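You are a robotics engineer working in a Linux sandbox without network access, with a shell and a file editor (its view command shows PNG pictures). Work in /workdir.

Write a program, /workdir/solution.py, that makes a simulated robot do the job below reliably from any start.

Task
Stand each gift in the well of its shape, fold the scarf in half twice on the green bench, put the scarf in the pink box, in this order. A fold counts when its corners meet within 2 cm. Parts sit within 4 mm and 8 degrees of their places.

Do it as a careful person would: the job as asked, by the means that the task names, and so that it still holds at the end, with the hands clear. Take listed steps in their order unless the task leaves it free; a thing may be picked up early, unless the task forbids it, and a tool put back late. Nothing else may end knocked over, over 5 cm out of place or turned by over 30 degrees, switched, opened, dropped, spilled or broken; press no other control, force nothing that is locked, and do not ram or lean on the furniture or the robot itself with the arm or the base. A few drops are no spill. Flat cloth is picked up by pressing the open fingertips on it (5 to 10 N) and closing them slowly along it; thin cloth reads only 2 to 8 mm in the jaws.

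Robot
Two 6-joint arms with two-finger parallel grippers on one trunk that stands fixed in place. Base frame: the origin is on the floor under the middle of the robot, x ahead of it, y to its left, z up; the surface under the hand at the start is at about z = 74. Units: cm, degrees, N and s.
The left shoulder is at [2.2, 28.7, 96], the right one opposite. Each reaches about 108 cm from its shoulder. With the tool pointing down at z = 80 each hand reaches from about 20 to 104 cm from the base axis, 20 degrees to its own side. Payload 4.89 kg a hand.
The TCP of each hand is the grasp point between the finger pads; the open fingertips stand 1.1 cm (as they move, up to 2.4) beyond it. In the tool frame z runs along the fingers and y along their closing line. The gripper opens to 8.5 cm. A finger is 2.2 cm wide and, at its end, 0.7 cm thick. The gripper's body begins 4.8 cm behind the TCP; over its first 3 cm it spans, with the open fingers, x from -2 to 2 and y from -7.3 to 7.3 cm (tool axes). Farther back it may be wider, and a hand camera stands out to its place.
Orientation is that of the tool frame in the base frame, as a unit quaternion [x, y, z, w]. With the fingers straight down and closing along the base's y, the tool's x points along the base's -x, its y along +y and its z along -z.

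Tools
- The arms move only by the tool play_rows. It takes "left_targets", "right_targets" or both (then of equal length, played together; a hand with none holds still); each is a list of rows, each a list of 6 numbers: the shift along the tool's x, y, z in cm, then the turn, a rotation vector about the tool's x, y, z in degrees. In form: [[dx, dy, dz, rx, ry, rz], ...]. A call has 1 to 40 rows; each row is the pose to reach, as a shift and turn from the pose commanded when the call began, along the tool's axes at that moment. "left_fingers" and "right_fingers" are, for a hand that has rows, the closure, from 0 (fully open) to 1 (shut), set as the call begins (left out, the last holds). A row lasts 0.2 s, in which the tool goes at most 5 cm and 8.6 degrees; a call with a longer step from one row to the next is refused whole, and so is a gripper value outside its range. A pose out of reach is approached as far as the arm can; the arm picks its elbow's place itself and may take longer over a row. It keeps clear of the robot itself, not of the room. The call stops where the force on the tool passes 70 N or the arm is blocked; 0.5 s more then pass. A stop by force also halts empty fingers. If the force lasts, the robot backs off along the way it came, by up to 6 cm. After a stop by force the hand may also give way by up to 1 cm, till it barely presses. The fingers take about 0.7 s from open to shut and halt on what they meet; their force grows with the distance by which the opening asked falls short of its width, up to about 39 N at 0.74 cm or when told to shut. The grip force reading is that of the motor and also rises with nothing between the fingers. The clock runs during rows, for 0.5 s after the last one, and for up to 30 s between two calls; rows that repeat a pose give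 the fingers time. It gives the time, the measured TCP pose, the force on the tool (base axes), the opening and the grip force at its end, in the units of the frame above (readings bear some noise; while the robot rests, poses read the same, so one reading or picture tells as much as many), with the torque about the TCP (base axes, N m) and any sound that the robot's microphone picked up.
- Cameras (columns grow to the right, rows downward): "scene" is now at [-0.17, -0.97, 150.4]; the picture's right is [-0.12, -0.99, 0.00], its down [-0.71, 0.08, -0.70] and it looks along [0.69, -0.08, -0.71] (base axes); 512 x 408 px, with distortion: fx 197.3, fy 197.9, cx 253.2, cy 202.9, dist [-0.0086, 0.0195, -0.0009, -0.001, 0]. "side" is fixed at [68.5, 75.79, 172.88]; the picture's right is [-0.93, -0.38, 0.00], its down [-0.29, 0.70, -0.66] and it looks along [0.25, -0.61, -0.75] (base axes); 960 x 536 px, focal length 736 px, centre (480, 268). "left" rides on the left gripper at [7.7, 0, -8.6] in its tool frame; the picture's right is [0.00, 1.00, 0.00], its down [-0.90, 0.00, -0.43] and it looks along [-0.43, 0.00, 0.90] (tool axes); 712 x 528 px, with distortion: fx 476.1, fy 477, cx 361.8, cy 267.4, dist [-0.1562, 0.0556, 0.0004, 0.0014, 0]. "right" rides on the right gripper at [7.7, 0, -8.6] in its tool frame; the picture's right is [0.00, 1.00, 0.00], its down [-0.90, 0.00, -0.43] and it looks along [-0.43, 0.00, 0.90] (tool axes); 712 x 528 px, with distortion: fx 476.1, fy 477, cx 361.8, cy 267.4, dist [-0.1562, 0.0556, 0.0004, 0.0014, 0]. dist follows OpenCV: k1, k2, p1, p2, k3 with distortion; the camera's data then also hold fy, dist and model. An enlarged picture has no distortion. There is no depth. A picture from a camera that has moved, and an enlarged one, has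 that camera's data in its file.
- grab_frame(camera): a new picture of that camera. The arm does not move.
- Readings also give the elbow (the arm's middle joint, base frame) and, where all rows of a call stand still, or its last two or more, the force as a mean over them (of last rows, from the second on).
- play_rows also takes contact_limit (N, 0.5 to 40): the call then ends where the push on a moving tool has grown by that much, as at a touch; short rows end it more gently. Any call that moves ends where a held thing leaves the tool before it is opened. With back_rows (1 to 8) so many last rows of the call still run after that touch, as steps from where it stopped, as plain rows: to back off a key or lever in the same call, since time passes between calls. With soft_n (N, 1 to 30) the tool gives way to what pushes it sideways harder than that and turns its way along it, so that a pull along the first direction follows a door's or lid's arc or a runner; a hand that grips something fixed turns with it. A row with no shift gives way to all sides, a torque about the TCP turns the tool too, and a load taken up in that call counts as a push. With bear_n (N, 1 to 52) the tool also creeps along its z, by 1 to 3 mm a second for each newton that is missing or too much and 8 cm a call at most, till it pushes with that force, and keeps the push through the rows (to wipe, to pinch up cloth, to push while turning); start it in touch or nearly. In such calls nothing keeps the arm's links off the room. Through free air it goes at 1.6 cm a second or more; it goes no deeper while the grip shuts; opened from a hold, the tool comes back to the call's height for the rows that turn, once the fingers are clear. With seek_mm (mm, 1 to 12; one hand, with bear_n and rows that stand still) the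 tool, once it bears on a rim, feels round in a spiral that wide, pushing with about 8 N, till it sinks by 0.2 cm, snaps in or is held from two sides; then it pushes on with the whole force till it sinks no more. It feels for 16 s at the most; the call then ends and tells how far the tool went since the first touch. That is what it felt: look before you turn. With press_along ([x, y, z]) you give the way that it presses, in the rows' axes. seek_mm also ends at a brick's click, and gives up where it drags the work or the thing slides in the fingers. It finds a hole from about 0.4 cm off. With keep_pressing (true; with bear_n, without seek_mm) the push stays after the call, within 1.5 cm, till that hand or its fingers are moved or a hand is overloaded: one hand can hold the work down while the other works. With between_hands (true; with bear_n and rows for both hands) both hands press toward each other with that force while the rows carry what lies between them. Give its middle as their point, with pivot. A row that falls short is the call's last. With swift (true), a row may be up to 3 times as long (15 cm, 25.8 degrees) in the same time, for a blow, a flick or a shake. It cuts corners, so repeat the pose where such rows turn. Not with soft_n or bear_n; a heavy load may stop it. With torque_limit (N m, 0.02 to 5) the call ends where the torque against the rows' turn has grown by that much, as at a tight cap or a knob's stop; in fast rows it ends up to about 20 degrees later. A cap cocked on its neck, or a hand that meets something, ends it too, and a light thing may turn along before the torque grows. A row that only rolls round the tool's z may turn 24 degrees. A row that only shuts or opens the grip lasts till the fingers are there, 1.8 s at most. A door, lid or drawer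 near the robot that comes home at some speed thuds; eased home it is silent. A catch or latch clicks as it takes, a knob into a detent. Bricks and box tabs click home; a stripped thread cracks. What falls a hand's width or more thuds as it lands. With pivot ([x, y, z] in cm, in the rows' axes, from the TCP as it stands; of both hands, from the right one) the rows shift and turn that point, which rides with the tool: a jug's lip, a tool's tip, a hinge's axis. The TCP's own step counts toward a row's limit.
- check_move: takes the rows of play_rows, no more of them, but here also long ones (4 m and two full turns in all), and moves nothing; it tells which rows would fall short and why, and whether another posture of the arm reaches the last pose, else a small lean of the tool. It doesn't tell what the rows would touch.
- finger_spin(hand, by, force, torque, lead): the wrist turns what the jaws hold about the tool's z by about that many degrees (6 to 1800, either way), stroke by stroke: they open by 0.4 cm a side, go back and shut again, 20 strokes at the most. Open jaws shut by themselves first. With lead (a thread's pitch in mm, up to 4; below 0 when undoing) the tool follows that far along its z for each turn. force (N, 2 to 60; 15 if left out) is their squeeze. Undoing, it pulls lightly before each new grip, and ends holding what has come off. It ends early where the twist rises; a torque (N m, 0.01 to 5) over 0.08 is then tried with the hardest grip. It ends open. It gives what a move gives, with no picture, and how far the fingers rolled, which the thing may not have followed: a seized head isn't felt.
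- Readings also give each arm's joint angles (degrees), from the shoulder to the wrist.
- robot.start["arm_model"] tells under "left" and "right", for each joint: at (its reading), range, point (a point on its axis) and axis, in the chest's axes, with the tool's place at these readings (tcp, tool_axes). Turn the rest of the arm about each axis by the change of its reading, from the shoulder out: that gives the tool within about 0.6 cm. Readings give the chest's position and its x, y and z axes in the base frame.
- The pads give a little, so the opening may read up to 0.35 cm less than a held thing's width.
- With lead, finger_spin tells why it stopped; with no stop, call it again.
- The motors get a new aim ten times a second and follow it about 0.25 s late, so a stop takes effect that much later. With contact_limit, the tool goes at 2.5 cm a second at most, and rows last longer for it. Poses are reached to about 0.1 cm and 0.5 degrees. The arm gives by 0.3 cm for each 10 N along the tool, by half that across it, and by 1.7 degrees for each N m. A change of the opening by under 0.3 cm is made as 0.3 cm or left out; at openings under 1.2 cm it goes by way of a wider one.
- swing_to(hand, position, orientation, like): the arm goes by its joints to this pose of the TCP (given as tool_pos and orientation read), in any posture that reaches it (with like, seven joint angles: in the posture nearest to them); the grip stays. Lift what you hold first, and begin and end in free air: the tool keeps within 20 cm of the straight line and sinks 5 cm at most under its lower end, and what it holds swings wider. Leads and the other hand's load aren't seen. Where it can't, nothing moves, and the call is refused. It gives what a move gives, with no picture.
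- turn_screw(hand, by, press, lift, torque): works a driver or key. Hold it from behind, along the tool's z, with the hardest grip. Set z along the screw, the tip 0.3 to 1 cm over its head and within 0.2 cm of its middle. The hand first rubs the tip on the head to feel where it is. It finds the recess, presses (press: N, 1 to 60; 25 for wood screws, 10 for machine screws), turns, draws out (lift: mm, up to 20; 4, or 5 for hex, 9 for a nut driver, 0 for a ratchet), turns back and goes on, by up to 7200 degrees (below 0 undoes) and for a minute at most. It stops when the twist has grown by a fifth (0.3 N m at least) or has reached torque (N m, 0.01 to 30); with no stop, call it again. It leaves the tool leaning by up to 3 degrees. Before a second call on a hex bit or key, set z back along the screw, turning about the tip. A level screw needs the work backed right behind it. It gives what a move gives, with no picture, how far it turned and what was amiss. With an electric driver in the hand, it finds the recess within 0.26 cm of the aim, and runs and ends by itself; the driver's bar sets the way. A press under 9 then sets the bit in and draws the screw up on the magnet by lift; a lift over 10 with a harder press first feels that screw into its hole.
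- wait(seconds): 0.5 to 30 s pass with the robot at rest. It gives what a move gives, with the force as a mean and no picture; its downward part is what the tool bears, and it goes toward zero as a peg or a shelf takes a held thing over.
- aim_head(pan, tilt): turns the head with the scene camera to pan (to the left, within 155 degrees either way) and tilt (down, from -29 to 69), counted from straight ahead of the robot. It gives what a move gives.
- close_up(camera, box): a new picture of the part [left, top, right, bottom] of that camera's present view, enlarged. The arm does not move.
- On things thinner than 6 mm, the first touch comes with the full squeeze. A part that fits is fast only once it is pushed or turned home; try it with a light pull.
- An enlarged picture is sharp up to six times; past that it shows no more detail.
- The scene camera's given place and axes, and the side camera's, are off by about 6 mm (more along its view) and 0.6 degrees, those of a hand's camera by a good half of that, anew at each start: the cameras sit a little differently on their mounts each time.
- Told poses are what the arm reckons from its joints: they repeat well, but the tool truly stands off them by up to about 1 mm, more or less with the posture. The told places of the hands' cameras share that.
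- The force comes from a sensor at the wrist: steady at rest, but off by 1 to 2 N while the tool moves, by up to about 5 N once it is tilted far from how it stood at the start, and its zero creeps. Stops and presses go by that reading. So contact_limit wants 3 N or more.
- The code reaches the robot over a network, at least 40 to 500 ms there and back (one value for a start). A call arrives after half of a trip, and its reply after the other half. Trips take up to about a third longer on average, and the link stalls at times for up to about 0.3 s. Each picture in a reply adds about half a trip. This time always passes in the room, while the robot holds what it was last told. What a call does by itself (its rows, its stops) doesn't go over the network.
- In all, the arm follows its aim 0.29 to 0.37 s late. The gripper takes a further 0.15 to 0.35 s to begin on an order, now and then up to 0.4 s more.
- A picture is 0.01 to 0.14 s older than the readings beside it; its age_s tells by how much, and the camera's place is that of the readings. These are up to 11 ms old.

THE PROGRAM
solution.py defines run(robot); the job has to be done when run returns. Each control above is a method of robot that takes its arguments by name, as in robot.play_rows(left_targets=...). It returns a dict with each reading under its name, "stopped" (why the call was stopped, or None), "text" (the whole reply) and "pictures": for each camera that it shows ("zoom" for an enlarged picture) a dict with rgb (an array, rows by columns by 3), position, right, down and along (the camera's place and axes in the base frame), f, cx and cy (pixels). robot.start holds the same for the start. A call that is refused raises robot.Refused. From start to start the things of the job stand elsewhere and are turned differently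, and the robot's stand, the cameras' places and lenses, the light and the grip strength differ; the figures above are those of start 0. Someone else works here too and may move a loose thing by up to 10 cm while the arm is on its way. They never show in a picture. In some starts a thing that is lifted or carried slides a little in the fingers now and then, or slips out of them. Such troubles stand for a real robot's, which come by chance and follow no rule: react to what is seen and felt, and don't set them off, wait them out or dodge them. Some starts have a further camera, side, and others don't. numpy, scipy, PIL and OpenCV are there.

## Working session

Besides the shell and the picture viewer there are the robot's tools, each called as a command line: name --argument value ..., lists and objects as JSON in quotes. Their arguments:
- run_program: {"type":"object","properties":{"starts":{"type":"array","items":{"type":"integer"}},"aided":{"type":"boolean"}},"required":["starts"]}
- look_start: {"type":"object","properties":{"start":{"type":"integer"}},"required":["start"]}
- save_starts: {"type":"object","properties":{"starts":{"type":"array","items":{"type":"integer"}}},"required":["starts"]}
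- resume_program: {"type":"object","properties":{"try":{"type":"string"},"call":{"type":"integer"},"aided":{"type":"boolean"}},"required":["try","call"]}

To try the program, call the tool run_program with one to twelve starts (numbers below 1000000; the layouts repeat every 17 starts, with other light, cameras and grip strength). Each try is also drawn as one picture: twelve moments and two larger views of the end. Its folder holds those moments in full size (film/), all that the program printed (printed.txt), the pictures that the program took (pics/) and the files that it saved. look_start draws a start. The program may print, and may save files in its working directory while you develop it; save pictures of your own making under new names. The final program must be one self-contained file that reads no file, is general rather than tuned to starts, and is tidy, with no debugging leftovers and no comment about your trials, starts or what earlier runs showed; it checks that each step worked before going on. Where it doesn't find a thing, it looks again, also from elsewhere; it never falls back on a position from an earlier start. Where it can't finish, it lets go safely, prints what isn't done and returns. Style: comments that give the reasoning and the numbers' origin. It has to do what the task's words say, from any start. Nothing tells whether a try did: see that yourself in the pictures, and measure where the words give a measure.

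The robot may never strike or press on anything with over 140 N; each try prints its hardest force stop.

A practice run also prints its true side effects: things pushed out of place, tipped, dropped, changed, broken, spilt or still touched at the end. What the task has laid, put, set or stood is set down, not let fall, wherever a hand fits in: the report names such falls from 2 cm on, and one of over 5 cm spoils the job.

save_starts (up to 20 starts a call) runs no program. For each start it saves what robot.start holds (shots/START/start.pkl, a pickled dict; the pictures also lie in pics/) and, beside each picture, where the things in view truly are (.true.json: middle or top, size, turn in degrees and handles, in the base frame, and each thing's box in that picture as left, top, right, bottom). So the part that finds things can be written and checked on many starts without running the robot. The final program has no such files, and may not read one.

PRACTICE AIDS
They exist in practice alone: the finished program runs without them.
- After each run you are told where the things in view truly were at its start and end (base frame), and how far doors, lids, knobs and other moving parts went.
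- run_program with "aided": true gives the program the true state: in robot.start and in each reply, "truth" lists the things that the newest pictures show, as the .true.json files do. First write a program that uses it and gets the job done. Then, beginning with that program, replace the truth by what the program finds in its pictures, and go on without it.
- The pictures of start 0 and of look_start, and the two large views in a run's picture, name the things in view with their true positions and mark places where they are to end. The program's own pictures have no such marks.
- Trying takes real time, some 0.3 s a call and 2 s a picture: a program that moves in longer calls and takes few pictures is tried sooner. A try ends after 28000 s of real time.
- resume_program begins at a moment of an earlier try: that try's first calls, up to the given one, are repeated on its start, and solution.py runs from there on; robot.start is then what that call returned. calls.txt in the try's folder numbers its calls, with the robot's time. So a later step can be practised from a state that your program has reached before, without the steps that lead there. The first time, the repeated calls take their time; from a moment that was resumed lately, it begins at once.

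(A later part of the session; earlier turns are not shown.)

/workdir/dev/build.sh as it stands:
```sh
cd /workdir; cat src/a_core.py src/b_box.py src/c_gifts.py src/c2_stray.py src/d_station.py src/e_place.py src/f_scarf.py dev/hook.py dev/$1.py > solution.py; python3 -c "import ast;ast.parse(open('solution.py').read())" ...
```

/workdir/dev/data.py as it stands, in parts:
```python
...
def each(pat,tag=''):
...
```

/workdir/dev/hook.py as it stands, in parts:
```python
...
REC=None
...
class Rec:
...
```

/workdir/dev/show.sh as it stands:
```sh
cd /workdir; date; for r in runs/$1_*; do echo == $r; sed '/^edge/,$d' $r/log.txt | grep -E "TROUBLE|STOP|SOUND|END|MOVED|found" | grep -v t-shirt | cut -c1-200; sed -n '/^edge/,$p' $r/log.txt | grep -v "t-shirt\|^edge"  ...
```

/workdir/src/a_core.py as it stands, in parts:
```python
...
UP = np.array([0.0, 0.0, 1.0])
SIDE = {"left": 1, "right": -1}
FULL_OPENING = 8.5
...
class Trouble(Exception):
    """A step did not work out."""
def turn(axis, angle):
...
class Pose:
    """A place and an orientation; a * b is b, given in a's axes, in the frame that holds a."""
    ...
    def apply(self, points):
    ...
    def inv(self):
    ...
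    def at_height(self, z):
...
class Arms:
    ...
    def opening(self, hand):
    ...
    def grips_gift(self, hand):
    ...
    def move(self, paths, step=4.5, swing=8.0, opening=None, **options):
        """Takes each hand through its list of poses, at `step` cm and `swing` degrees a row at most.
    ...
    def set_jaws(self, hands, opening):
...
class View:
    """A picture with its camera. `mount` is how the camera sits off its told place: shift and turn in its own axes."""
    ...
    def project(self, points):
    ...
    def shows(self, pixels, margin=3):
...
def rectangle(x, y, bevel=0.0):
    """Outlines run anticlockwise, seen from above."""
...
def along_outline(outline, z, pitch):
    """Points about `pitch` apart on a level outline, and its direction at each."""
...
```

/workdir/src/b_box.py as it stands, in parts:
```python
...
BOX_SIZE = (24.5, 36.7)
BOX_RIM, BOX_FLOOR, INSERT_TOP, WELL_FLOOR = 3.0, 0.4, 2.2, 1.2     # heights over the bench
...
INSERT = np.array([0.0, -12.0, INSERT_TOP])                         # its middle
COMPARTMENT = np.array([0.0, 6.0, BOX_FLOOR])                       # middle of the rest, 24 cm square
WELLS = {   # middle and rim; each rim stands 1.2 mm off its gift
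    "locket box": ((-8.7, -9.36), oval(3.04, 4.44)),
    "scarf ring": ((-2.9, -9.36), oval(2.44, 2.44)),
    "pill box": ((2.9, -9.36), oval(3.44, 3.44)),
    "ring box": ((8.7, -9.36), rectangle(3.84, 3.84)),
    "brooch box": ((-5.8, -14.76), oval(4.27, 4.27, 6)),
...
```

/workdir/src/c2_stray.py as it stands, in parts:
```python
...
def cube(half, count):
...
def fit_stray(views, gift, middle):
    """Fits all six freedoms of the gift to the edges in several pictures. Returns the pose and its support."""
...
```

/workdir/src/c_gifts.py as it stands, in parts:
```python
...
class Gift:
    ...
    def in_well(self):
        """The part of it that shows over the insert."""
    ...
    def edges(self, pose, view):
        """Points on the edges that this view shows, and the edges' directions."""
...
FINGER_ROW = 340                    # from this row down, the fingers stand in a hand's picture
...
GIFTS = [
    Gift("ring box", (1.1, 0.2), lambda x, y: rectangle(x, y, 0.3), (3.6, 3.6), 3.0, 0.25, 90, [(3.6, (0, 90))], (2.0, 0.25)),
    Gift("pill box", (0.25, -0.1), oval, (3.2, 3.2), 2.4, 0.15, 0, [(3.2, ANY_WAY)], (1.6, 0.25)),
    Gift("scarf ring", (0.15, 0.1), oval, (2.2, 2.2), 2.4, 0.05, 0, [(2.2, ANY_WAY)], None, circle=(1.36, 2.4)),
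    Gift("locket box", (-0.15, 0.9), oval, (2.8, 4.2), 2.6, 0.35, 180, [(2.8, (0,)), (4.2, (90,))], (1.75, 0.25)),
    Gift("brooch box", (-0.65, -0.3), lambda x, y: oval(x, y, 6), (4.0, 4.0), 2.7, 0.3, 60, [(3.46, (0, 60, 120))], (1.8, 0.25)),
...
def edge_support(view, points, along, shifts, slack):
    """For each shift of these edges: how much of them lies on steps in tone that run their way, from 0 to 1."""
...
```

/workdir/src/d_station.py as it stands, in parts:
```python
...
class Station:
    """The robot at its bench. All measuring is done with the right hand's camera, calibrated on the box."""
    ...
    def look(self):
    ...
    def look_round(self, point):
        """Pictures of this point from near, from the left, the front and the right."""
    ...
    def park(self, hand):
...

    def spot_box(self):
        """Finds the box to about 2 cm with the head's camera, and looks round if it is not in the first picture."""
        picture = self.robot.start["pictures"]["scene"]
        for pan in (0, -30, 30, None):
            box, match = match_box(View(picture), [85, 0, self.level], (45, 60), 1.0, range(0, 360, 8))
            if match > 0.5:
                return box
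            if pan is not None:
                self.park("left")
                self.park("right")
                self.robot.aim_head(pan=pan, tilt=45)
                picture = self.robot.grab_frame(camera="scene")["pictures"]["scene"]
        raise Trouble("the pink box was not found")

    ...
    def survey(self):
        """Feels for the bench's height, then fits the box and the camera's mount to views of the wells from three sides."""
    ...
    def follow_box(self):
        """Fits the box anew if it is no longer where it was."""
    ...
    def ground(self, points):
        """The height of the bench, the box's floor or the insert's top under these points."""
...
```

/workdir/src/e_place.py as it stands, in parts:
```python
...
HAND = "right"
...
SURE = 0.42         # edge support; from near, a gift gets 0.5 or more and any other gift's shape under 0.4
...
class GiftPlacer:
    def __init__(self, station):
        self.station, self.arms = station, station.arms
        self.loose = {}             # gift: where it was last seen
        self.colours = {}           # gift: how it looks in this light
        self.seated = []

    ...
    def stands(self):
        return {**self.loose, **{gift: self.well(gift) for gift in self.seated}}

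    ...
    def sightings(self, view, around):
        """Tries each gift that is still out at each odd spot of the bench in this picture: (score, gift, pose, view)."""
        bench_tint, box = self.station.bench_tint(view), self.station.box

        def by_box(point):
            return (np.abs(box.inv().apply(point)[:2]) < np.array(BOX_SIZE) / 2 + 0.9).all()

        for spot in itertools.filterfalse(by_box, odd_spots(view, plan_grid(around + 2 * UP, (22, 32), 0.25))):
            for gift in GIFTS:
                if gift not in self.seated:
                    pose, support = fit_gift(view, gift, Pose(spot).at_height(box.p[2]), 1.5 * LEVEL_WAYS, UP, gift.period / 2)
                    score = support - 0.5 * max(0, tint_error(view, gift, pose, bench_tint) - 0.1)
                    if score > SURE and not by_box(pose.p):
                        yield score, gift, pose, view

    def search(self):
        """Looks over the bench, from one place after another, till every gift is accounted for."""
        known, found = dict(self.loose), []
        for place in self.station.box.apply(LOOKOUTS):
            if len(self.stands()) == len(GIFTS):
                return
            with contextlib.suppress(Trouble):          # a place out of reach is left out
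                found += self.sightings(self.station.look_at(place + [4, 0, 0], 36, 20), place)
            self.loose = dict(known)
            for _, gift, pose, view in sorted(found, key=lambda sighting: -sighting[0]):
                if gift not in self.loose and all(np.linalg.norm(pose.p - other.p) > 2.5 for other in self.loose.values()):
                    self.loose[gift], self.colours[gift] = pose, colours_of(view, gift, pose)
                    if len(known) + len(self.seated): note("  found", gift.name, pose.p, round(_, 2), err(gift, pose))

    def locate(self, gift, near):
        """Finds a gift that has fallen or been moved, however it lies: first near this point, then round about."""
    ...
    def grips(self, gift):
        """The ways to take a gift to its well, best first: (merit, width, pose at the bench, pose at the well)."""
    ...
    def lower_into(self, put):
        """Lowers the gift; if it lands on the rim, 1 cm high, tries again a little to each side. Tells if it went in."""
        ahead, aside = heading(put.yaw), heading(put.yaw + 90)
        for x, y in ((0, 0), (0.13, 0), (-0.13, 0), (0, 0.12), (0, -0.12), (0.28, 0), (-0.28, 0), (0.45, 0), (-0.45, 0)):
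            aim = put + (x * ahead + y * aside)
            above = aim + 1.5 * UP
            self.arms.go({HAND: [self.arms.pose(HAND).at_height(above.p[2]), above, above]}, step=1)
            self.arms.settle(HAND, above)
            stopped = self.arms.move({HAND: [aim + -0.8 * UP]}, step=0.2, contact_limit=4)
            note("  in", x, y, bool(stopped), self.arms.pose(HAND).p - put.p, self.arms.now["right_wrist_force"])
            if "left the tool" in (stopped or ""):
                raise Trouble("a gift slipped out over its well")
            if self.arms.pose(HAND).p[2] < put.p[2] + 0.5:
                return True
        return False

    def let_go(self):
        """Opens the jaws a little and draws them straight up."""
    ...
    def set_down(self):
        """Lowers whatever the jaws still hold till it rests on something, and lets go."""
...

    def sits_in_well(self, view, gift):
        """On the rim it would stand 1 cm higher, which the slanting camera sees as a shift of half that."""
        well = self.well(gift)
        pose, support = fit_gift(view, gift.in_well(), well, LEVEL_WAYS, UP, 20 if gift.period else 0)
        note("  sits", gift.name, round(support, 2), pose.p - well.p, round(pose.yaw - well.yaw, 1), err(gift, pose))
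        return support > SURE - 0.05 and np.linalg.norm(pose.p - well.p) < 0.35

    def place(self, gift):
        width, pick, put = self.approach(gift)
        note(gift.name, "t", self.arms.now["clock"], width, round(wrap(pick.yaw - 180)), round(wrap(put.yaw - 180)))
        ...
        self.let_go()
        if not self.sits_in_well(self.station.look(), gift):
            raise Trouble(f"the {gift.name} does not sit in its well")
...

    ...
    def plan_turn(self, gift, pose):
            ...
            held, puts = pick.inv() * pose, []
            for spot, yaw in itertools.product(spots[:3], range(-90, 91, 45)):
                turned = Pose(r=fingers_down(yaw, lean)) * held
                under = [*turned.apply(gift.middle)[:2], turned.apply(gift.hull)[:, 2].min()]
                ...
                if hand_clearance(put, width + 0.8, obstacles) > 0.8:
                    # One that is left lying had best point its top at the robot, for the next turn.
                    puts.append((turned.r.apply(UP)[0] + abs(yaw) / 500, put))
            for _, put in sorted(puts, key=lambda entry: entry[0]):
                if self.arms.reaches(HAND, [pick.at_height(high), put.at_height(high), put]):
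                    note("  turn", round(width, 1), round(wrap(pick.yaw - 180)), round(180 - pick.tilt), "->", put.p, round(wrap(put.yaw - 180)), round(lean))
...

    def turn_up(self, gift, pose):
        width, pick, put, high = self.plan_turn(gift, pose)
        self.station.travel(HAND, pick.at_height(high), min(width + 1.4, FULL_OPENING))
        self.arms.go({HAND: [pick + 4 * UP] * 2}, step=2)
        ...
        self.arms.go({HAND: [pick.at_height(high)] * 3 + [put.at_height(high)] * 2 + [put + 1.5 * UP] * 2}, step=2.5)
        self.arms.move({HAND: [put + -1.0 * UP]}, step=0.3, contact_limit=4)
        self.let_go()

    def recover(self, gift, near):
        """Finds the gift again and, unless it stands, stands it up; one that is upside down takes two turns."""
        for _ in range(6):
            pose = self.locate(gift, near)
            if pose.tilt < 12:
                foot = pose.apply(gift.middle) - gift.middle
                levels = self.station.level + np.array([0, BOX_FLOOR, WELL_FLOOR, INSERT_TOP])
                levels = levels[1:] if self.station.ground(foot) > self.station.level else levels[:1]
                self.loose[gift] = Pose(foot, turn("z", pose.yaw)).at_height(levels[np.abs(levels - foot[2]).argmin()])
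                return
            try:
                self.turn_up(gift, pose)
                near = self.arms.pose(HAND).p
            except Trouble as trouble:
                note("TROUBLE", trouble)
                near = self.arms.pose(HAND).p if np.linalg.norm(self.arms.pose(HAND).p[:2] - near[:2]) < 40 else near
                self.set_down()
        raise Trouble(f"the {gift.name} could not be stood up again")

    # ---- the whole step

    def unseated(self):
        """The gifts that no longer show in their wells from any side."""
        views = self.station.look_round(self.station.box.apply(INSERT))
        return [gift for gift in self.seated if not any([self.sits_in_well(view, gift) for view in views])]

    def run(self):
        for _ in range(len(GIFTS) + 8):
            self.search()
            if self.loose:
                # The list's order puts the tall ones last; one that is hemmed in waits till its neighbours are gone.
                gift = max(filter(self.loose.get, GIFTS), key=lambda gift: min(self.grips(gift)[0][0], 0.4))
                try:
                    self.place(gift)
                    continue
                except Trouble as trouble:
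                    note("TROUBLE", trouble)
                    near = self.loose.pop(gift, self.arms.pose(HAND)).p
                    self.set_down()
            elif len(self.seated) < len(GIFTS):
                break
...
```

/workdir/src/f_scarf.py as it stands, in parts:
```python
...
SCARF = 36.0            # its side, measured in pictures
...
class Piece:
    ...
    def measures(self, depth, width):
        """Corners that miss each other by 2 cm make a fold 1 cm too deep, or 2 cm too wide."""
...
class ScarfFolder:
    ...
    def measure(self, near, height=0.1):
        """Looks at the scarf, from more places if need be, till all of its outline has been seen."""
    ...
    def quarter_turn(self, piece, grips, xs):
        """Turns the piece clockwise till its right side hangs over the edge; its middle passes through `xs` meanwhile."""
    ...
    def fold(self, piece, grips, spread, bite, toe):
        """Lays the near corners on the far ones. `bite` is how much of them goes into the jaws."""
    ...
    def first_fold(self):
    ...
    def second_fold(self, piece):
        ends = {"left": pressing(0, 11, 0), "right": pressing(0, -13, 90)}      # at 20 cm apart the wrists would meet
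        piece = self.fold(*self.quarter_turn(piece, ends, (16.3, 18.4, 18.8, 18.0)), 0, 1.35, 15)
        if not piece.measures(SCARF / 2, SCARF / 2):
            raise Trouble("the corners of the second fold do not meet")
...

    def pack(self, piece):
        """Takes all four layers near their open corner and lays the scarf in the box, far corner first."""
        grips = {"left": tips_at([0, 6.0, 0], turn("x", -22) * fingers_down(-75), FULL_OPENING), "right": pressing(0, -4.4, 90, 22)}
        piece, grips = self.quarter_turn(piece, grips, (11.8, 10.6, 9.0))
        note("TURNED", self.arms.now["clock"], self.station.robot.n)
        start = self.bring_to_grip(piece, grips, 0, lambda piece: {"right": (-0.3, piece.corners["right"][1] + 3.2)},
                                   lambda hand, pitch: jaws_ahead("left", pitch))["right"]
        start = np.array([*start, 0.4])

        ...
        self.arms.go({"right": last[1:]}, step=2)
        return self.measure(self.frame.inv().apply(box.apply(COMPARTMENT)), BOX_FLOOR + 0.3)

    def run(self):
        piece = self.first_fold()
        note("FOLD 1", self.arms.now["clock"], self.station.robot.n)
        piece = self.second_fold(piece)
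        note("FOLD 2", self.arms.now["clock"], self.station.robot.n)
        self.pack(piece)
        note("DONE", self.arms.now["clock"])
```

```bash
cd /workdir; python3 - <<'E'
import re
p='src/e_place.py'; s=open(p).read()
def rep(a,b):
    global s
    assert s.count(a)==1,(s.count(a),a); s=s.replace(a,b)
rep('''        self.loose = {}             # gift: where it was last seen
''','''        self.loose = {}             # gift: where it stands on the bench
        self.fallen = {}            # gift: how it lies
''')
rep("return {**self.loose, **{gift","return {**self.loose, **self.fallen, **{gift")
rep("""                if gift not in self.seated:
                    pose, support""","""                if gift not in self.seated and gift not in self.fallen:
                    pose, support""")
rep("for other in self.loose.values()):","for other in self.stands().values()):")
rep("put.p[2] + 0.5:","put.p[2] + 0.4:")
rep("""            for spot, yaw in itertools.product(spots[:3], range(-90, 91, 45)):
""","""            for (rank, spot), yaw in itertools.product(enumerate(spots[:8]), range(-90, 91, 45)):
""")
rep("""                    # One that is left lying had best point its top at the robot, for the next turn.
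                    puts.append((turned.r.apply(UP)[0] + abs(yaw) / 500, put))
            for _, put in sorted(puts, key=lambda entry: entry[0]):
""","""                    # One that is left lying had best point its top at the robot: so it cannot roll to the bench's edge.
                    puts.append((turned.r.apply(UP)[0] + abs(yaw) / 500 + rank / 20, put))
            for _, put in sorted(puts, key=lambda entry: entry[0])[:10]:
""")
i=s.index("    def recover(self"); 
s=s[:i]+'''    def recover(self, gift, near):
        """Finds the gift again and stands it on the bench; one that is upside down takes two turns."""
        for _ in range(6):
            self.fallen.pop(gift, None)
            pose = self.locate(gift, near)
            foot, level = pose.apply(gift.middle) - gift.middle, self.station.level
            on_bench = self.station.ground(pose.apply(gift.hull)).max() == level
            if pose.tilt < 12 and np.linalg.norm(foot - self.well(gift).p) < 0.45:
                self.seated.append(gift)
                return
            if pose.tilt < 12 and on_bench and foot[2] < level + 1:
                self.loose[gift] = Pose(foot, turn("z", pose.yaw)).at_height(level)
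                return
            self.fallen[gift], near = pose, foot
            if on_bench and self.loose:         # there is more room for turning it once the others are gone
                return
            try:
                near = self.turn_up(gift, pose)
            except Trouble as trouble:
                note("TROUBLE", trouble)
                near = self.arms.pose(HAND).p if self.arms.asked[HAND] < 1 else near
                self.set_down()
        raise Trouble(f"the {gift.name} could not be stood up again")

    # ---- the whole step

    def place_all(self):
        for _ in range(len(GIFTS) + 8):
            self.search()
            if self.loose:
                # The list's order puts the tall ones last; one that is hemmed in waits till its neighbours are gone.
                gift = max(filter(self.loose.get, GIFTS), key=lambda gift: min(self.grips(gift)[0][0], 0.4))
                try:
                    self.place(gift)
                    continue
                except Trouble as trouble:
                    note("TROUBLE", trouble)
                    near = self.loose.pop(gift, self.arms.pose(HAND)).p
                    self.set_down()
                    self.station.follow_box()
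            elif self.fallen:
                gift, pose = self.fallen.popitem()
                near = pose.p
            else:
                return
            try:
                self.recover(gift, near)
            except Trouble as trouble:          # a later round may yet find it, or have room for it
                note("TROUBLE", trouble)

    def unseated(self):
        """The gifts whose edges, seen from three sides, do not fit best where they would be in their wells."""
        views, shifts = self.station.look_round(self.station.box.apply(INSERT)), cube(0.6, 9)
        for gift in list(self.seated):
            support = np.mean([edge_support(view, *gift.in_well().edges(self.well(gift), view), shifts, 0.1) for view in views], 0)
            note("  final", gift.name, round(support.max(), 2), shifts[support.argmax()])
            # Perched, it fits 0.3 cm higher or more; the rim of an empty well fits lower.
            if support.max() < SURE or np.linalg.norm(shifts[support.argmax()] + 0.08 * UP) > 0.33:
                yield gift

    def run(self):
        self.place_all()
        for gift in self.unseated():
            self.seated.remove(gift)
            self.fallen[gift] = self.well(gift)
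        self.place_all()
        note("END", self.arms.now["clock"])
        if len(self.seated) < len(GIFTS):
            raise Trouble("not in its well: " + ", ".join(gift.name for gift in GIFTS if gift not in self.seated))
'''
rep("""    def turn_up(self, gift, pose):
""","""    def turn_up(self, gift, pose):
        \"\"\"Takes the gift to a free spot of the bench, turning it on the way. Returns that spot.\"\"\"
""")
rep("""step=0.3, contact_limit=4)
        self.let_go()
""","""step=0.3, contact_limit=4)
        self.let_go()
        return put.p
""")
open(p,'w').write(s)
E
cat > dev/t9.py <<'E'
exec(open('/workdir/dev/lib.py').read())
for f in ('c2_stray','d_station','e_place'): exec(open(f'/workdir/src/{f}.py').read())
def note(*a): pass
views=[];T={}
for d in each('044_start1758'):
    T.update(d['T'])
    if d['tag'].startswith('look_round'):
        views.append(View(d['pic'],d['mount']))
        if len(views)==3:
            box=Pose(d['box'][0],turn('z',d['box'][1]))
            for g in GIFTS:
                well=box*Pose([*WELLS[g.name][0],WELL_FLOOR])
                px=[v.project(well.p) for v in views]
                if not all(v.shows(p,60) and p[1]<FINGER_ROW for v,p in zip(views,px)): continue
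                e=np.array(T[g.name]['centre'])-well.apply([0,0,g.height/2])
                if np.linalg.norm(e)<1.5:
                    pose,s=fit_stray(views,g,well.apply(g.middle)+[0.2,-0.2,0.5]); foot=pose.apply(g.middle)-g.middle
                    print(d['call'],g.name,e,T[g.name]['tilt'],'->',round(pose.tilt),foot-well.p,round(s,2),flush=True)
            views=[]
E
python3 dev/t9.py; grep -h -A3 "laid" runs/03*/log.txt runs/04*/log.txt | cut -c1-200; grep -h "^cal" runs/03[3-9]*/log.txt | cut -c1-40
```

```text
568 scarf ring [0.05 0.05 0.01] 180 -> 7 [0.07 0.09 0.04] 0.47
731 scarf ring [0.05 0.05 0.01] 180 -> 13 [ 0.19 -0.06  0.09] 0.47
731 locket box [ 0.05 -0.04  0.01] 0 -> 15 [ 0.2  -0.16 -0.15] 0.57
846 scarf ring [0.05 0.05 0.01] 180 -> 13 [0.24 0.12 0.03] 0.46
846 locket box [ 0.05 -0.04  0.01] 0 -> 13 [ 0.19  0.   -0.19] 0.61
846 brooch box [0.05 0.05 0.56] 23 -> 22 [-0.03  0.03  0.59] 0.59
906 ring box [0.15 0.03 0.01] 0 -> 94 [ 0.23 -0.02 -0.28] 0.57
906 scarf ring [0.05 0.05 0.01] 180 -> 2 [ 0.02  0.09 -0.08] 0.59
906 brooch box [0.05 0.05 0.56] 23 -> 22 [-0.07 -0.    0.58] 0.65
     laid [[32.4, -18.8, 2.1], [33.5, -19.2, 3.0], [33.7, -18.2, 2.8], [7.9, -4.0, 1.5]] d [1.5, 1.6, 28.6, 1.0, 29.8, 29.5] top 5.4
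  piece [ 21.25 -11.34] -5.3 27.27 18.67 near [ 8.71 -1.99] [ 16.52 -11.31] views 1
     true [[32.4, -19.8, 0.8], [33.0, -21.2, 1.4], [33.3, -20.1, 2.4], [7.9, -4.0, 1.6]] d [1.6, 1.9, 29.2, 1.5, 30.4, 30.1] top 5.4
DONE 525.2
--
     laid [[32.3, -19.6, 3.6], [32.5, -19.5, 3.5], [33.6, -19.0, 3.1], [31.4, -19.7, 3.8]] d [0.2, 1.5, 0.9, 1.3, 1.2, 2.4] top 3.8
  piece [ 25.18 -12.68] -2.8 17.76 18.38 near [17.29 -3.16] [ 15.95 -21.31] views 1
     true [[32.2, -21.8, 1.1], [32.5, -21.4, 1.2], [33.6, -20.9, 1.0], [31.3, -22.1, 0.8]] d [0.5, 1.7, 1.0, 1.2, 1.4, 2.6] top 3.0
DONE 533.6
--
     laid [[32.8, -19.4, 3.2], [32.5, -19.0, 2.4], [33.5, -18.1, 3.0], [31.2, -19.4, 3.3]] d [0.9, 1.5, 1.6, 1.5, 1.6, 2.7] top 3.9
  piece [ 25.39 -12.83] -4.3 18.46 17.95 near [18.36 -4.08] [ 15.59 -20.89] views 1
     true [[32.9, -21.5, 0.4], [32.3, -20.3, 1.1], [33.1, -20.2, 2.7], [31.2, -21.6, 0.4]] d [1.5, 2.6, 1.7, 1.8, 1.8, 3.3] top 3.5
DONE 535.0
--
     laid [[33.8, -19.6, 3.0], [31.8, -18.3, 0.9], [32.7, -19.5, 3.7], [33.5, -19.4, 2.8]] d [3.2, 1.3, 0.4, 3.2, 2.8, 1.2] top 3.8
  piece [ 25.44 -12.73] -2.5 17.94 17.59 near [17.56 -3.93] [ 16.16 -21.06] views 1
     true [[33.9, -20.8, 0.7], [31.8, -18.2, 0.5], [32.6, -21.5, 0.6], [33.6, -21.0, 0.4]] d [3.3, 1.5, 0.5, 3.4, 3.3, 1.1] top 3.3
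--
     laid [[34.0, -19.4, 3.5], [33.5, -19.3, 3.3], [32.4, -19.7, 4.4], [33.4, -20.5, 2.9]] d [0.5, 1.9, 1.4, 1.6, 1.3, 2.0] top 4.4
  piece [ 25.95 -12.72] -4.2 17.58 18.3 near [18.41 -3.11] [ 16.82 -21.12] views 1
     true [[33.9, -21.4, 1.3], [33.6, -20.9, 1.4], [32.1, -22.2, 1.9], [33.8, -21.8, 0.9]] d [0.6, 2.1, 0.6, 2.0, 1.0, 2.0] top 3.1
cal [ 83.97 -18.44  73.98] -0.0470687868
cal [ 89.  -23.5  74. ] 0.13997571955258
cal [ 83.97 -18.55  73.99] 0.31235783606
cal [ 89.01 -23.54  73.98] -0.1347762926
```

```bash
cd /workdir; python3 - <<'E'
def edit(p,*pairs):
    s=open(p).read()
    for a,b in pairs:
        assert s.count(a)==1,(s.count(a),a); s=s.replace(a,b)
    open(p,'w').write(s)
s=open('src/e_place.py').read()
i=s.index("    def unseated(self)")
s=s[:i]+'''    def run(self):
        self.place_all()
        views = self.station.look_round(self.station.box.apply(INSERT))
        for gift in [gift for gift in self.seated if not self.sits_in_well(views, gift)]:
            self.seated.remove(gift)
            self.fallen[gift] = self.well(gift)
        self.place_all()
        note("END", self.arms.now["clock"])
        if len(self.seated) < len(GIFTS):
            raise Trouble("not in its well: " + ", ".join(gift.name for gift in GIFTS if gift not in self.seated))
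'''
open('src/e_place.py','w').write(s)
edit('src/e_place.py',
("""    def sits_in_well(self, view, gift):
        \"\"\"On the rim""","""    def shows_in_well(self, view, gift):
        \"\"\"A quick check from above. On the rim"""),
("""        return support > SURE - 0.05 and np.linalg.norm(pose.p - well.p) < 0.35
""","""        return support > SURE and np.linalg.norm(pose.p - well.p) < 0.32

    def sits_in_well(self, views, gift):
        \"\"\"The check from several sides: a perched gift fits 0.3 cm higher or more, the rim of an empty well 0.5 cm lower.\"\"\"
        shifts = cube(0.6, 9)
        support = np.mean([edge_support(view, *gift.in_well().edges(self.well(gift), view), shifts, 0.1) for view in views], 0)
        note("  final", gift.name, round(support.max(), 2), shifts[support.argmax()])
        return support.max() > SURE and np.linalg.norm(shifts[support.argmax()] + 0.08 * UP) < 0.33
"""),
("if not self.sits_in_well(self.station.look(), gift):","if not self.shows_in_well(self.station.look(), gift):"),
("""            if pose.tilt < 12 and np.linalg.norm(foot - self.well(gift).p) < 0.45:
""","""            if np.linalg.norm(foot - self.well(gift).p) < 0.7 and self.sits_in_well(self.station.look_round(foot + UP), gift):
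"""))
edit('src/d_station.py',
('''    def spot_box(self):''','''    def clear_hands(self):
        """Lays down on the bench what the hands still hold, and parks them."""
        holding = [hand for hand in SIDE if self.arms.grips_gift(hand) or self.arms.opening(hand) < 1.0]
        if holding:
            inner = self.box.p[0] - 19          # the bench begins 26 cm before the box's middle
            over = {hand: self.arms.pose(hand) + [max(0, inner - self.arms.pose(hand).p[0]), 0, 2] for hand in holding}
            self.arms.move({hand: [pose] for hand, pose in over.items()}, step=1.5)
            self.arms.move({hand: [pose.at_height(self.level + 3.5)] for hand, pose in over.items()}, step=0.5, contact_limit=4)
            self.arms.set_jaws(holding, FULL_OPENING)
        for hand in SIDE:
            self.park(hand)

    def spot_box(self):'''))
edit('src/f_scarf.py',
('''        return self.measure(self.frame.inv().apply(box.apply(COMPARTMENT)), BOX_FLOOR + 0.3)

    def run(self):
        piece = self.first_fold()
        note("FOLD 1", self.arms.now["clock"], self.station.robot.n)
        piece = self.second_fold(piece)
        note("FOLD 2", self.arms.now["clock"], self.station.robot.n)
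        self.pack(piece)
        note("DONE", self.arms.now["clock"])
''','''        piece = self.measure(self.frame.inv().apply(box.apply(COMPARTMENT)), BOX_FLOOR + 0.3)
        outline = (box.inv() * self.frame * piece.pose).apply(along_outline(rectangle(piece.depth, piece.width), 0, 2)[0])
        note("  in box", np.abs(outline - COMPARTMENT).max(0))
        if np.abs(outline - COMPARTMENT).max() > BOX_SIZE[0] / 2 or not piece.measures(SCARF / 2, SCARF / 2):
            raise Trouble("the scarf does not lie folded inside the box")
'''),
('''        piece = self.fold(*self.quarter_turn(piece, ends, (16.3, 18.4, 18.8, 18.0)), 0, 1.35, 15)
''','''        piece = self.fold(*self.quarter_turn(piece, ends, (16.3, 18.4, 18.8, 18.0)), 0, 1.35, 15)
'''),
('''        piece, grips = self.quarter_turn(piece, grips, (11.8, 10.6, 9.0))
        note("TURNED", self.arms.now["clock"], self.station.robot.n)
''','''        piece, grips = self.quarter_turn(piece, grips, (11.8, 10.6, 9.0))
        note("TURNED", self.arms.now["clock"], REC.n)
        self.station.follow_box()
'''))
open('src/g_run.py','w').write('''

# ---------------------------------------------------------------- the job

def run(robot):
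    station = Station(robot)
    to_do = ["standing the gifts in their wells", "the first fold", "the second fold", "putting the scarf in the box"]
    try:
        station.survey()
        GiftPlacer(station).run()
        to_do.pop(0)
        folder = ScarfFolder(station)
        piece = folder.first_fold()
        note("FOLD 1", station.arms.now["clock"], REC.n)
        to_do.pop(0)
        piece = folder.second_fold(piece)
        note("FOLD 2", station.arms.now["clock"], REC.n)
        to_do.pop(0)
        folder.pack(piece)
        note("DONE", station.arms.now["clock"], REC.n)
    except (Trouble, robot.Refused) as trouble:
        note("TROUBLE", trouble, REC.n)
        print(f"Not done: {', '.join(to_do)}. Reason: {trouble}.")
    try:
        station.clear_hands()
    except (Trouble, robot.Refused) as trouble:
        print(f"The hands could not be parked: {trouble}.")
''')
open('dev/build.sh','w').write('''cd /workdir; cat src/a_core.py src/b_box.py src/c_gifts.py src/c2_stray.py src/d_station.py src/e_place.py src/f_scarf.py src/g_run.py dev/hook.py dev/$1.py > solution.py; python3 -c "import ast;ast.parse(open('solution.py').read())"; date
''')
open('dev/g3.py','w').write('''_run=run; _init=Station.__init__
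def _i(s,robot): _init(s,robot); robot.job=s
Station.__init__=_i
def run(robot): _run(Rec(robot))
''')
E
sh dev/build.sh g3; python3 -m pyflakes solution.py 2>/dev/null | head
```

```text
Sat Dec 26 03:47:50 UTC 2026
```

run_program --starts '[1735,1760]' --aided true

```text
start 1735: the program ran to its end; ended at 536 s after 382 calls; force stops 0; side effects: none; picture: runs/046_start1735/film.png
truly, at the start (base frame, cm): ring box middle [62.0, -3.7, 75.5], turned 144.0 degrees; scent bottle middle [60.1, -14.9, 76.2], turned -123.0 degrees; pill box middle [65.7, -15.8, 75.2], turned 114.0 degrees; lipstick case middle [64.2, -24.0, 77.2], turned 21.0 degrees; scarf ring middle [66.7, -38.5, 75.2], turned -24.0 degrees; brooch box middle [78.7, -48.4, 75.4], turned -71.0 degrees; locket box middle [63.7, -32.2, 75.3], turned -20.0 degrees; scarf middle [78.0, 26.6, 74.1], its own corners [[57.7, 41.4, 74.0], [62.6, 6.6, 74.0], [98.3, 11.5, 74.0], [93.3, 46.6, 74.0]], 100% lying open; green bench top [92.7, -12.5, 74.0], turned -90.0 degrees; pink box top [84.0, -12.5, 74.4], turned -90.0 degrees
truly, at the end (base frame, cm): ring box middle [92.7, -27.9, 76.7], turned 180.0 degrees; scent bottle middle [89.9, -33.4, 77.3], turned 90.0 degrees; pill box middle [86.9, -27.8, 76.4], turned 114.0 degrees; lipstick case middle [84.0, -33.3, 78.4], turned 0.0 degrees; scarf ring middle [81.1, -27.9, 76.4], turned -23.0 degrees; brooch box middle [78.2, -33.3, 76.5], turned -150.0 degrees; locket box middle [75.4, -27.8, 76.5], turned -90.0 degrees; scarf middle [83.0, -13.4, 74.8], its own corners [[91.0, -21.5, 74.4], [91.5, -19.6, 74.6], [91.4, -21.5, 74.4], [90.9, -20.1, 74.4]], 24% lying open; green bench top [92.7, -12.5, 74.0],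 turned -90.0 degrees; pink box top [84.0, -12.5, 74.4], turned -90.0 degrees; ink pad lid middle [35.0, -66.3, 79.4], turned to -0.0 degrees (shut 0.0, open 175.0); ink pad middle [35.0, -66.4, 78.6], turned 180.0 degrees; folded teal t-shirt middle [78.6, 67.9, 79.2], turned -91.0 degrees; lot card middle [17.0, -67.0, 78.0], turned -176.0 degrees; folded teal t-shirt middle [79.4, 67.3, 77.1], turned -89.0 degrees; rubber stamp middle [37.0, -85.0, 81.9], turned -170.0 degrees
truly, parts that move: ink pad lid turns from 0 (shut) to 175 (open) degrees: -0 at the start, -0 to -0 on the way, -0 at the end

start 1760: the program ran to its end; ended at 623 s after 378 calls; force stops 0; side effects: none; picture: runs/046_start1760/film.png
truly, at the start (base frame, cm): ring box middle [64.4, -18.1, 75.5], turned 174.0 degrees; scent bottle middle [62.9, -38.3, 76.2], turned -13.0 degrees; pill box middle [60.9, -6.5, 75.2], turned 173.0 degrees; lipstick case middle [61.5, -26.1, 77.2], turned 100.0 degrees; scarf ring middle [65.7, -13.0, 75.2], turned 19.0 degrees; brooch box middle [74.0, -57.5, 75.4], turned -96.0 degrees; locket box middle [67.9, -24.7, 75.3], turned -169.0 degrees; scarf middle [85.7, 11.8, 74.1], its own corners [[65.5, 26.7, 74.0], [70.2, -8.1, 74.0], [105.9, -3.4, 74.0], [101.2, 31.7, 74.0]], 100% lying open; green bench top [92.7, -22.5, 74.0], turned -90.0 degrees; pink box top [84.0, -22.5, 74.4], turned -90.0 degrees; pink box middle [84.0, -28.5, 75.5], turned -90.0 degrees
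truly, at the end (base frame, cm): ring box middle [92.8, -37.9, 76.7], turned 90.0 degrees; scent bottle middle [89.8, -43.4, 77.3], turned -90.0 degrees; pill box middle [86.9, -37.9, 76.4], turned 173.0 degrees; lipstick case middle [84.0, -43.3, 78.4], turned 90.0 degrees; scarf ring middle [81.1, -37.9, 76.4], turned 21.0 degrees; brooch box middle [78.2, -43.4, 76.5], turned 150.0 degrees; locket box middle [75.3, -37.9, 76.5], turned 94.0 degrees; scarf middle [83.3, -23.5, 74.9], its own corners [[91.0, -32.0, 75.9], [91.0, -31.1, 75.8], [90.8, -32.4, 75.9], [91.3, -32.0, 74.7]], 25% lying open; green bench top [92.7, -22.5, 74.0], turned -90.0 degrees; pink box top [84.0, -22.5, 74.4], turned -90.0 degrees; ink pad lid middle [35.0, -76.3, 79.4], turned to -0.0 degrees (shut 0.0, open 175.0); ink pad middle [35.0, -76.4, 78.6], turned 180.0 degrees; folded teal t-shirt middle [78.6, 57.9, 79.2], turned -91.0 degrees; folded teal t-shirt middle [79.4, 57.3, 77.1], turned -89.0 degrees; folded teal t-shirt middle [79.2, 57.7, 75.0], turned -89.0 degrees
truly, parts that move: ink pad lid turns from 0 (shut) to 175 (open) degrees: -0 at the start, -0 to -0 on the way, -0 at the end
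```

```bash
cd /workdir; sh dev/show.sh 046; grep -h final runs/046*/log.txt
```

```text
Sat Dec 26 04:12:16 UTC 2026
== runs/046_start1735
   MOVED locket box [63.7, -32.2, 75.3] [61.8, -39.6, 75.3] 0 call 103 pic 19
TROUBLE the jaws do not read the width of the locket box
END 298.9
  piece [20.86 26.72] 8.0 36.97 35.41 near [ 0.17 41.5 ] [5.04 6.69] views 2
     true [[0.1, 41.6, -0.0], [5.0, 6.8, -0.0], [40.7, 11.7, -0.0], [35.7, 46.8, -0.0]] d [35.1, 50.4, 36.0, 36.0, 50.4, 35.5] top 1.5
  slid None [([2.6, -0.3, 5.4], ([ 0.03,  0.03, -0.02])), ([1.7, 1.4, 4.4], ([0.08, 0.08, 0.01]))]
  piece [15.57 22.63] 0.4 36.21 35.84 near [-2.64 40.35] [-2.16  4.66] views 2
     true [[-2.5, 40.4, -0.8], [-2.1, 4.9, -0.8], [33.5, 4.9, -0.0], [33.3, 40.8, -0.0]] d [35.5, 50.6, 35.8, 35.6, 50.4, 35.9] top 0.6
     under [[-2.6, 40.4, -0.4], [-2.2, 4.9, -0.6], [33.5, 4.9, -0.0], [33.3, 40.8, -0.0]] d [35.5, 50.6, 35.9, 35.7, 50.5, 35.9] top 0.7
     lifted [[-2.6, 40.4, 0.4], [-2.3, 4.9, 0.4], [33.5, 4.9, -0.0], [33.3, 40.8, -0.0]] d [35.5, 50.6, 35.9, 35.8, 50.6, 35.9] top 0.9
  hem [(0.16, [2.3, -1.2, -1.6], ([-0.06,  0.08,  0.06])), (0.16, [1.8, 3.3, -0.5], ([0.01, 0.02, 0.02]))]
     gripped [[-2.6, 40.4, 1.2], [-2.2, 5.0, 1.3], [33.4, 4.9, -0.0], [33.1, 40.9, -0.0]] d [35.4, 50.6, 35.7, 35.6, 50.4, 36.0] top 1.3
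  far corner [20.46  4.66  0.1 ] [19.64  4.66  0.1 ] -0.6986943829834836 4.182368728953344
     top [[4.2, 40.4, 14.8], [4.1, 5.0, 15.0], [19.6, 4.2, -0.0], [20.1, 40.2, -0.0]] d [35.4, 42.0, 21.7, 21.6, 41.5, 36.0] top 15.0
     over [[17.4, 39.9, 4.4], [16.9, 4.5, 4.5], [19.6, 4.2, -0.0], [20.2, 40.1, -0.0]] d [35.4, 36.0, 5.2, 5.3, 36.0, 35.9] top 4.5
  piece [10.89 22.27] -0.8 17.96 36.62 near [ 2.2  40.56] [1.69 4.26] views 1
     true [[19.5, 39.9, 0.1], [18.9, 4.5, 0.1], [19.6, 4.2, -0.0], [20.1, 40.1, -0.0]] d [35.4, 35.7, 0.6, 0.8, 35.6, 35.9] top 1.2
FOLD 1 371.1 285
  slid None [([1.1, 0.9, 4.7], ([ 0.07,  0.07, -0.04])), ([0.6, -1.7, 6.2], ([ 0.04, -0.07, -0.06]))]
  piece [16.17 22.68] 4.2 36.47 17.97 near [-2.37 30.17] [-1.32 12.55] views 2
     true [[33.3, 15.3, -0.0], [-1.5, 14.0, 0.2], [-0.9, 12.5, -0.0], [33.6, 17.1, -0.0]] d [34.8, 34.3, 1.8, 1.6, 35.2, 34.8] top 1.4
  slid None [([1.9, 0.7, 2.8], ([ 0.04,  0.03, -0.03])), ([0.1, -0.1, 1.9], ([ 0.04, -0.05, -0.04]))]
  piece [15.61 22.68] 1.1 36.43 18.0 near [-2.38 31.19] [-2.43 13.46] views 2
     true [[32.3, 14.4, -0.0], [-2.5, 15.0, -0.2], [-1.8, 13.5, -0.4], [32.8, 16.2, -0.0]] d [34.8, 34.1, 1.9, 1.7, 35.3, 34.7] top 1.4
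     under [[32.3, 14.4, -0.0], [-2.4, 14.9, -0.2], [-1.8, 13.5, -0.4], [32.8, 16.2, -0.0]] d [34.7, 34.1, 1.9, 1.5, 35.2, 34.7] top 1.3
     lifted [[32.3, 14.4, -0.0], [-2.4, 15.0, 0.5], [-1.9, 13.5, 0.1], [32.8, 16.2, -0.0]] d [34.7, 34.2, 1.9, 1.6, 35.2, 34.8] top 1.8
  hem [(0.16, [3.1, -1.8, -2.3], ([-0.01,  0.02,  0.01])), (0.16, [1.2, 4.4, -1.4], ([-0.07,  0.  ,  0.04]))]
     gripped [[32.3, 14.5, -0.0], [-2.2, 15.0, 1.2], [-1.7, 13.5, 0.8], [32.8, 16.2, -0.0]] d [34.5, 34.0, 1.8, 1.6, 35.0, 34.6] top 1.5
  far corner [20.31 13.46  0.1 ] [19.05 13.46  0.1 ] -5.440332031005506 14.556068724109487
     top [[19.1, 14.7, -0.0], [4.0, 14.9, 14.6], [4.2, 13.4, 14.1], [19.6, 16.3, -0.0]] d [21.0, 20.6, 1.7, 1.6, 21.4, 21.1] top 14.7
     over [[19.5, 14.7, -0.0], [16.6, 16.3, 4.2], [16.4, 14.9, 3.7], [19.5, 16.1, -0.0]] d [5.3, 4.8, 1.4, 1.5, 5.1, 5.0] top 4.4
  piece [11.96 23.86] -0.7 17.2 18.19 near [ 3.7  32.75] [ 3.34 14.9 ] views 1
     true [[19.5, 14.7, -0.0], [20.2, 16.7, 0.8], [19.9, 15.3, 0.4], [19.5, 16.1, -0.0]] d [2.3, 0.8, 1.4, 1.5, 1.2, 1.0] top 4.1
FOLD 2 464.2 344
  slid None [([0.0, 0.7, 1.7], ([ 0.07, -0.11, -0.2 ])), ([4.6, -0.5, 12.4], ([ 0.2 ,  0.22, -0.1 ]))]
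  piece [ 6.23 23.23] 3.1 17.62 17.59 near [-2.72 31.26] [-1.92 14.02] views 1
     true [[-1.7, 14.6, -0.1], [0.2, 14.1, 0.7], [-1.5, 14.1, -0.1], [-0.1, 14.8, -0.0]] d [2.1, 0.5, 1.6, 1.9, 1.0, 1.6] top 2.5
TURNED 492.2 356
  box [0. 0. 0.] 0.0
     under [[-1.7, 14.6, -0.2], [0.2, 14.1, 0.4], [-1.6, 14.1, -0.2], [-0.1, 14.8, -0.0]] d [2.1, 0.5, 1.6, 1.9, 0.9, 1.7] top 2.5
     lifted [[-1.7, 14.6, 0.2], [0.2, 14.1, 0.6], [-1.7, 14.1, 0.2], [-0.1, 14.8, -0.0]] d [2.0, 0.5, 1.6, 1.9, 1.0, 1.8] top 2.4
  hem [(0.21, [2.6, 4.2, 1.8], ([0.06, 0.03, 0.15]))]
     gripped [[-1.4, 14.7, 1.2], [0.2, 14.1, 0.5], [-1.5, 14.1, 1.3], [-0.2, 14.8, 0.4]] d [1.8, 0.6, 1.4, 1.9, 0.8, 1.7] top 2.5
     hang [[6.3, 19.6, 26.7], [7.2, 18.4, 25.3], [6.8, 19.5, 27.1], [6.7, 19.0, 25.4]] d [2.1, 0.6, 1.5, 2.1, 0.8, 1.8] top 27.1
     laid [[33.4, -19.2, 4.0], [33.9, -18.3, 2.4], [33.8, -19.2, 4.1], [33.3, -19.0, 2.3]] d [1.9, 0.4, 1.7, 1.9, 0.9, 1.9] top 4.5
  piece [ 25.57 -13.1 ] 0.0 17.1 17.25 near [17.03 -4.78] [ 17.03 -21.57] views 1
     true [[33.4, -21.3, 0.4], [33.9, -19.4, 0.6], [33.8, -21.3, 0.4], [33.3, -19.9, 0.4]] d [2.0, 0.4, 1.4, 1.9, 0.8, 1.5] top 2.6
  in box [9.4  9.38 0.4 ]
DONE 531.0 380
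== runs/046_start1760
END 329.0
  piece [28.59 21.93] 7.8 37.02 35.46 near [ 7.94 36.8 ] [12.64  2.01] views 3
     true [[8.0, 36.9, 0.0], [12.7, 2.1, 0.0], [48.4, 6.8, 0.0], [43.7, 41.9, 0.0]] d [35.1, 50.4, 36.0, 36.0, 50.4, 35.4] top 1.5
  slid None [([2.0, -1.5, 4.2], ([ 0.01, -0.07, -0.01])), ([1.9, -0.2, 5.1], ([ 0.  , -0.03,  0.01]))]
  piece [15.6  22.45] 0.0 35.85 35.85 near [-2.32 40.22] [-2.32  4.53] views 2
     true [[-2.3, 40.4, -0.7], [-2.3, 4.5, -0.7], [33.5, 4.4, 0.0], [33.6, 40.4, 0.0]] d [35.9, 50.8, 35.9, 35.8, 50.8, 36.0] top 0.4
     under [[-2.2, 40.4, -0.6], [-2.3, 4.5, -0.5], [33.5, 4.4, 0.0], [33.6, 40.4, 0.0]] d [35.9, 50.7, 35.8, 35.8, 50.8, 36.0] top 0.4
     lifted [[-2.4, 40.4, 0.4], [-2.3, 4.6, 0.6], [33.5, 4.4, 0.0], [33.6, 40.4, 0.0]] d [35.8, 50.8, 36.0, 35.8, 50.7, 36.0] top 0.6
  hem [(0.16, [-0.2, -0.5, -0.5], ([-0.01,  0.02, -0.  ])), (0.16, [1.0, -3.0, -2.2], ([-0.02,  0.07, -0.  ]))]
     gripped [[-2.3, 40.3, 1.1], [-2.2, 4.6, 1.2], [33.5, 4.4, 0.0], [33.5, 40.4, 0.0]] d [35.7, 50.7, 35.8, 35.7, 50.6, 36.0] top 1.2
  far corner [20.46  4.53  0.1 ] [19.94  4.53  0.1 ] 0.0 4.44999999999999
     top [[4.2, 40.4, 14.7], [4.1, 4.5, 14.8], [20.1, 4.5, 0.0], [20.0, 40.5, 0.0]] d [35.9, 41.9, 21.6, 21.8, 42.0, 36.0] top 14.8
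     over [[17.3, 40.3, 4.5], [17.4, 4.5, 4.4], [20.2, 4.5, 0.0], [20.0, 40.5, 0.0]] d [35.8, 36.2, 5.3, 5.2, 36.4, 36.0] top 4.5
  piece [11.03 22.37] 0.0 18.0 36.6 near [ 2.03 40.67] [2.18 4.23] views 1
     true [[19.5, 40.2, 0.1], [19.3, 4.4, 0.1], [20.1, 4.5, 0.0], [20.0, 40.5, 0.0]] d [35.8, 35.7, 0.6, 0.8, 36.1, 36.0] top 1.2
FOLD 1 413.5 271
  slid None [([1.4, 2.3, 6.3], ([ 0.12,  0.  , -0.06])), ([1.8, -2.4, 6.1], ([ 0.11, -0.05, -0.02]))]
  piece [16.06 22.57] 0.6 36.32 18.07 near [-2.06 31.21] [-1.85 13.36] views 3
     true [[33.9, 14.2, 0.1], [-1.8, 14.2, -0.1], [-1.6, 13.4, -0.2], [34.1, 13.9, 0.0]] d [35.7, 35.5, 0.4, 0.8, 35.9, 35.7] top 1.2
  slid None [([2.6, -0.3, 3.6], ([ 0.06,  0.02, -0.01])), ([1.1, -1.4, 4.2], ([ 0.1 , -0.01, -0.03]))]
  piece [15.73 22.69] 0.4 36.31 18.1 near [-2.35 31.51] [-2.31 13.65] views 2
     true [[33.3, 14.2, 0.1], [-2.3, 14.5, -0.2], [-2.0, 13.6, -0.3], [33.6, 13.8, 0.0]] d [35.6, 35.3, 0.5, 1.0, 35.9, 35.6] top 1.2
     under [[33.3, 14.2, 0.1], [-2.3, 14.4, -0.3], [-2.0, 13.5, -0.3], [33.6, 13.8, 0.0]] d [35.6, 35.3, 0.5, 0.9, 35.9, 35.6] top 1.2
     lifted [[33.3, 14.2, 0.1], [-2.3, 14.4, 0.5], [-2.0, 13.6, 0.3], [33.6, 13.8, 0.0]] d [35.6, 35.3, 0.5, 0.9, 35.9, 35.6] top 1.5
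  hem [(0.16, [-0.2, -1.2, -1.6], ([0.04, 0.02, 0.05])), (0.16, [1.2, -3.2, -1.5], ([ 0.02, -0.03,  0.05]))]
     gripped [[33.3, 14.2, 0.1], [-2.1, 14.5, 1.3], [-1.9, 13.6, 1.1], [33.6, 13.8, 0.0]] d [35.4, 35.2, 0.5, 0.9, 35.7, 35.5] top 1.3
  far corner [20.31 13.65  0.1 ] [19.62 13.65  0.1 ] -0.9328220764784182 13.47419789100793
     top [[19.6, 13.9, 0.1], [4.0, 14.6, 14.8], [4.0, 13.7, 14.6], [19.8, 13.5, 0.0]] d [21.4, 21.3, 0.5, 0.9, 21.7, 21.5] top 14.8
     over [[19.9, 14.0, 0.1], [17.1, 14.4, 4.5], [17.0, 13.5, 4.3], [19.8, 13.4, 0.0]] d [5.2, 5.1, 0.6, 0.9, 5.3, 5.1] top 4.5
  piece [11.24 22.67] -0.6 18.34 18.47 near [ 2.95 31.39] [ 2.   13.55] views 1
     true [[19.9, 14.0, 0.1], [19.8, 14.7, 0.1], [19.5, 13.8, 0.2], [19.8, 13.4, 0.0]] d [0.7, 0.5, 0.6, 1.0, 1.3, 0.5] top 3.4
FOLD 2 518.1 328
  slid None [([0.3, 0.5, 2.2], ([ 0.01, -0.17, -0.35])), ([5.4, -2.5, 11.4], ([ 0.34,  0.21, -0.19]))]
  piece [ 7.03 22.81] 2.4 18.54 17.94 near [-2.59 31.31] [-1.78 13.73] views 1
     true [[-1.3, 13.7, -0.1], [-0.7, 13.8, 0.1], [-1.7, 14.0, 0.0], [-0.8, 13.6, 0.0]] d [0.6, 0.5, 0.5, 1.0, 0.2, 1.0] top 2.5
TURNED 547.7 340
  box [0. 0. 0.] 0.0
  slid None [([-0.2, 0.1, 2.3], ([ 0.04,  0.06, -0.09])), ([0.7, 0.0, 2.2], ([ 0.1 ,  0.05, -0.04]))]
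  piece [ 6.82 22.45] 0.6 18.47 17.97 near [-2.51 31.21] [-2.3  13.64] views 1
     true [[-1.7, 13.6, -0.2], [-1.0, 13.7, 0.0], [-2.1, 13.9, -0.2], [-1.2, 13.5, -0.1]] d [0.7, 0.5, 0.5, 1.1, 0.3, 1.0] top 2.4
     under [[-1.7, 13.6, -0.2], [-1.0, 13.7, 0.0], [-2.1, 13.9, -0.2], [-1.2, 13.5, -0.1]] d [0.7, 0.5, 0.5, 1.1, 0.3, 1.0] top 2.4
     lifted [[-1.8, 13.6, 0.3], [-1.1, 13.7, 0.3], [-2.1, 13.9, 0.6], [-1.2, 13.6, 0.2]] d [0.7, 0.5, 0.6, 1.1, 0.2, 1.0] top 2.4
  hem [(0.23, [3.1, -3.5, 2.7], ([ 0.1 , -0.02,  0.22]))]
     gripped [[-1.1, 13.9, 2.2], [-0.7, 14.0, 1.8], [-1.7, 14.1, 2.3], [-1.3, 13.8, 0.5]] d [0.6, 0.6, 1.7, 1.1, 1.4, 1.9] top 2.4
     hang [[6.7, 19.1, 27.1], [6.9, 18.9, 26.5], [6.4, 19.5, 27.3], [6.2, 18.4, 26.5]] d [0.7, 0.5, 1.0, 1.1, 0.9, 1.4] top 27.3
     laid [[33.4, -18.9, 4.6], [33.5, -18.6, 3.9], [33.4, -19.1, 4.9], [33.3, -20.4, 3.2]] d [0.8, 0.4, 2.1, 1.1, 1.9, 2.1] top 4.9
  piece [ 25.9  -13.12] -2.7 18.56 18.02 near [18.18 -4.25] [ 16.29 -21.62] views 1
     true [[33.5, -21.8, 1.9], [33.5, -20.9, 1.8], [33.3, -22.2, 1.9], [33.8, -21.8, 0.7]] d [0.9, 0.4, 1.2, 1.3, 1.5, 1.4] top 3.1
  in box [10.18 10.17  0.4 ]
DONE 618.0 376
  final ring box 0.61 [ 0.    0.   -0.15]
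  final pill box 0.57 [ 0.    0.   -0.15]
  final scarf ring 0.56 [ 0.    0.   -0.15]
  final locket box 0.56 [ 0.   0.  -0.3]
  final brooch box 0.61 [0. 0. 0.]
  final scent bottle 0.47 [ 0.15 -0.15 -0.3 ]
  final lipstick case 0.55 [ 0.   -0.15 -0.15]
  final ring box 0.62 [ 0.   -0.15  0.  ]
  final pill box 0.58 [-0.15 -0.15  0.3 ]
  final scarf ring 0.56 [ 0.    0.   -0.15]
  final locket box 0.57 [-0.15 -0.15 -0.3 ]
  final brooch box 0.62 [ 0.    0.   -0.15]
  final scent bottle 0.49 [ 0.   -0.15 -0.15]
  final lipstick case 0.57 [ 0.   -0.15  0.  ]
  final pill box 0.57 [-0.15 -0.15  0.15]
```

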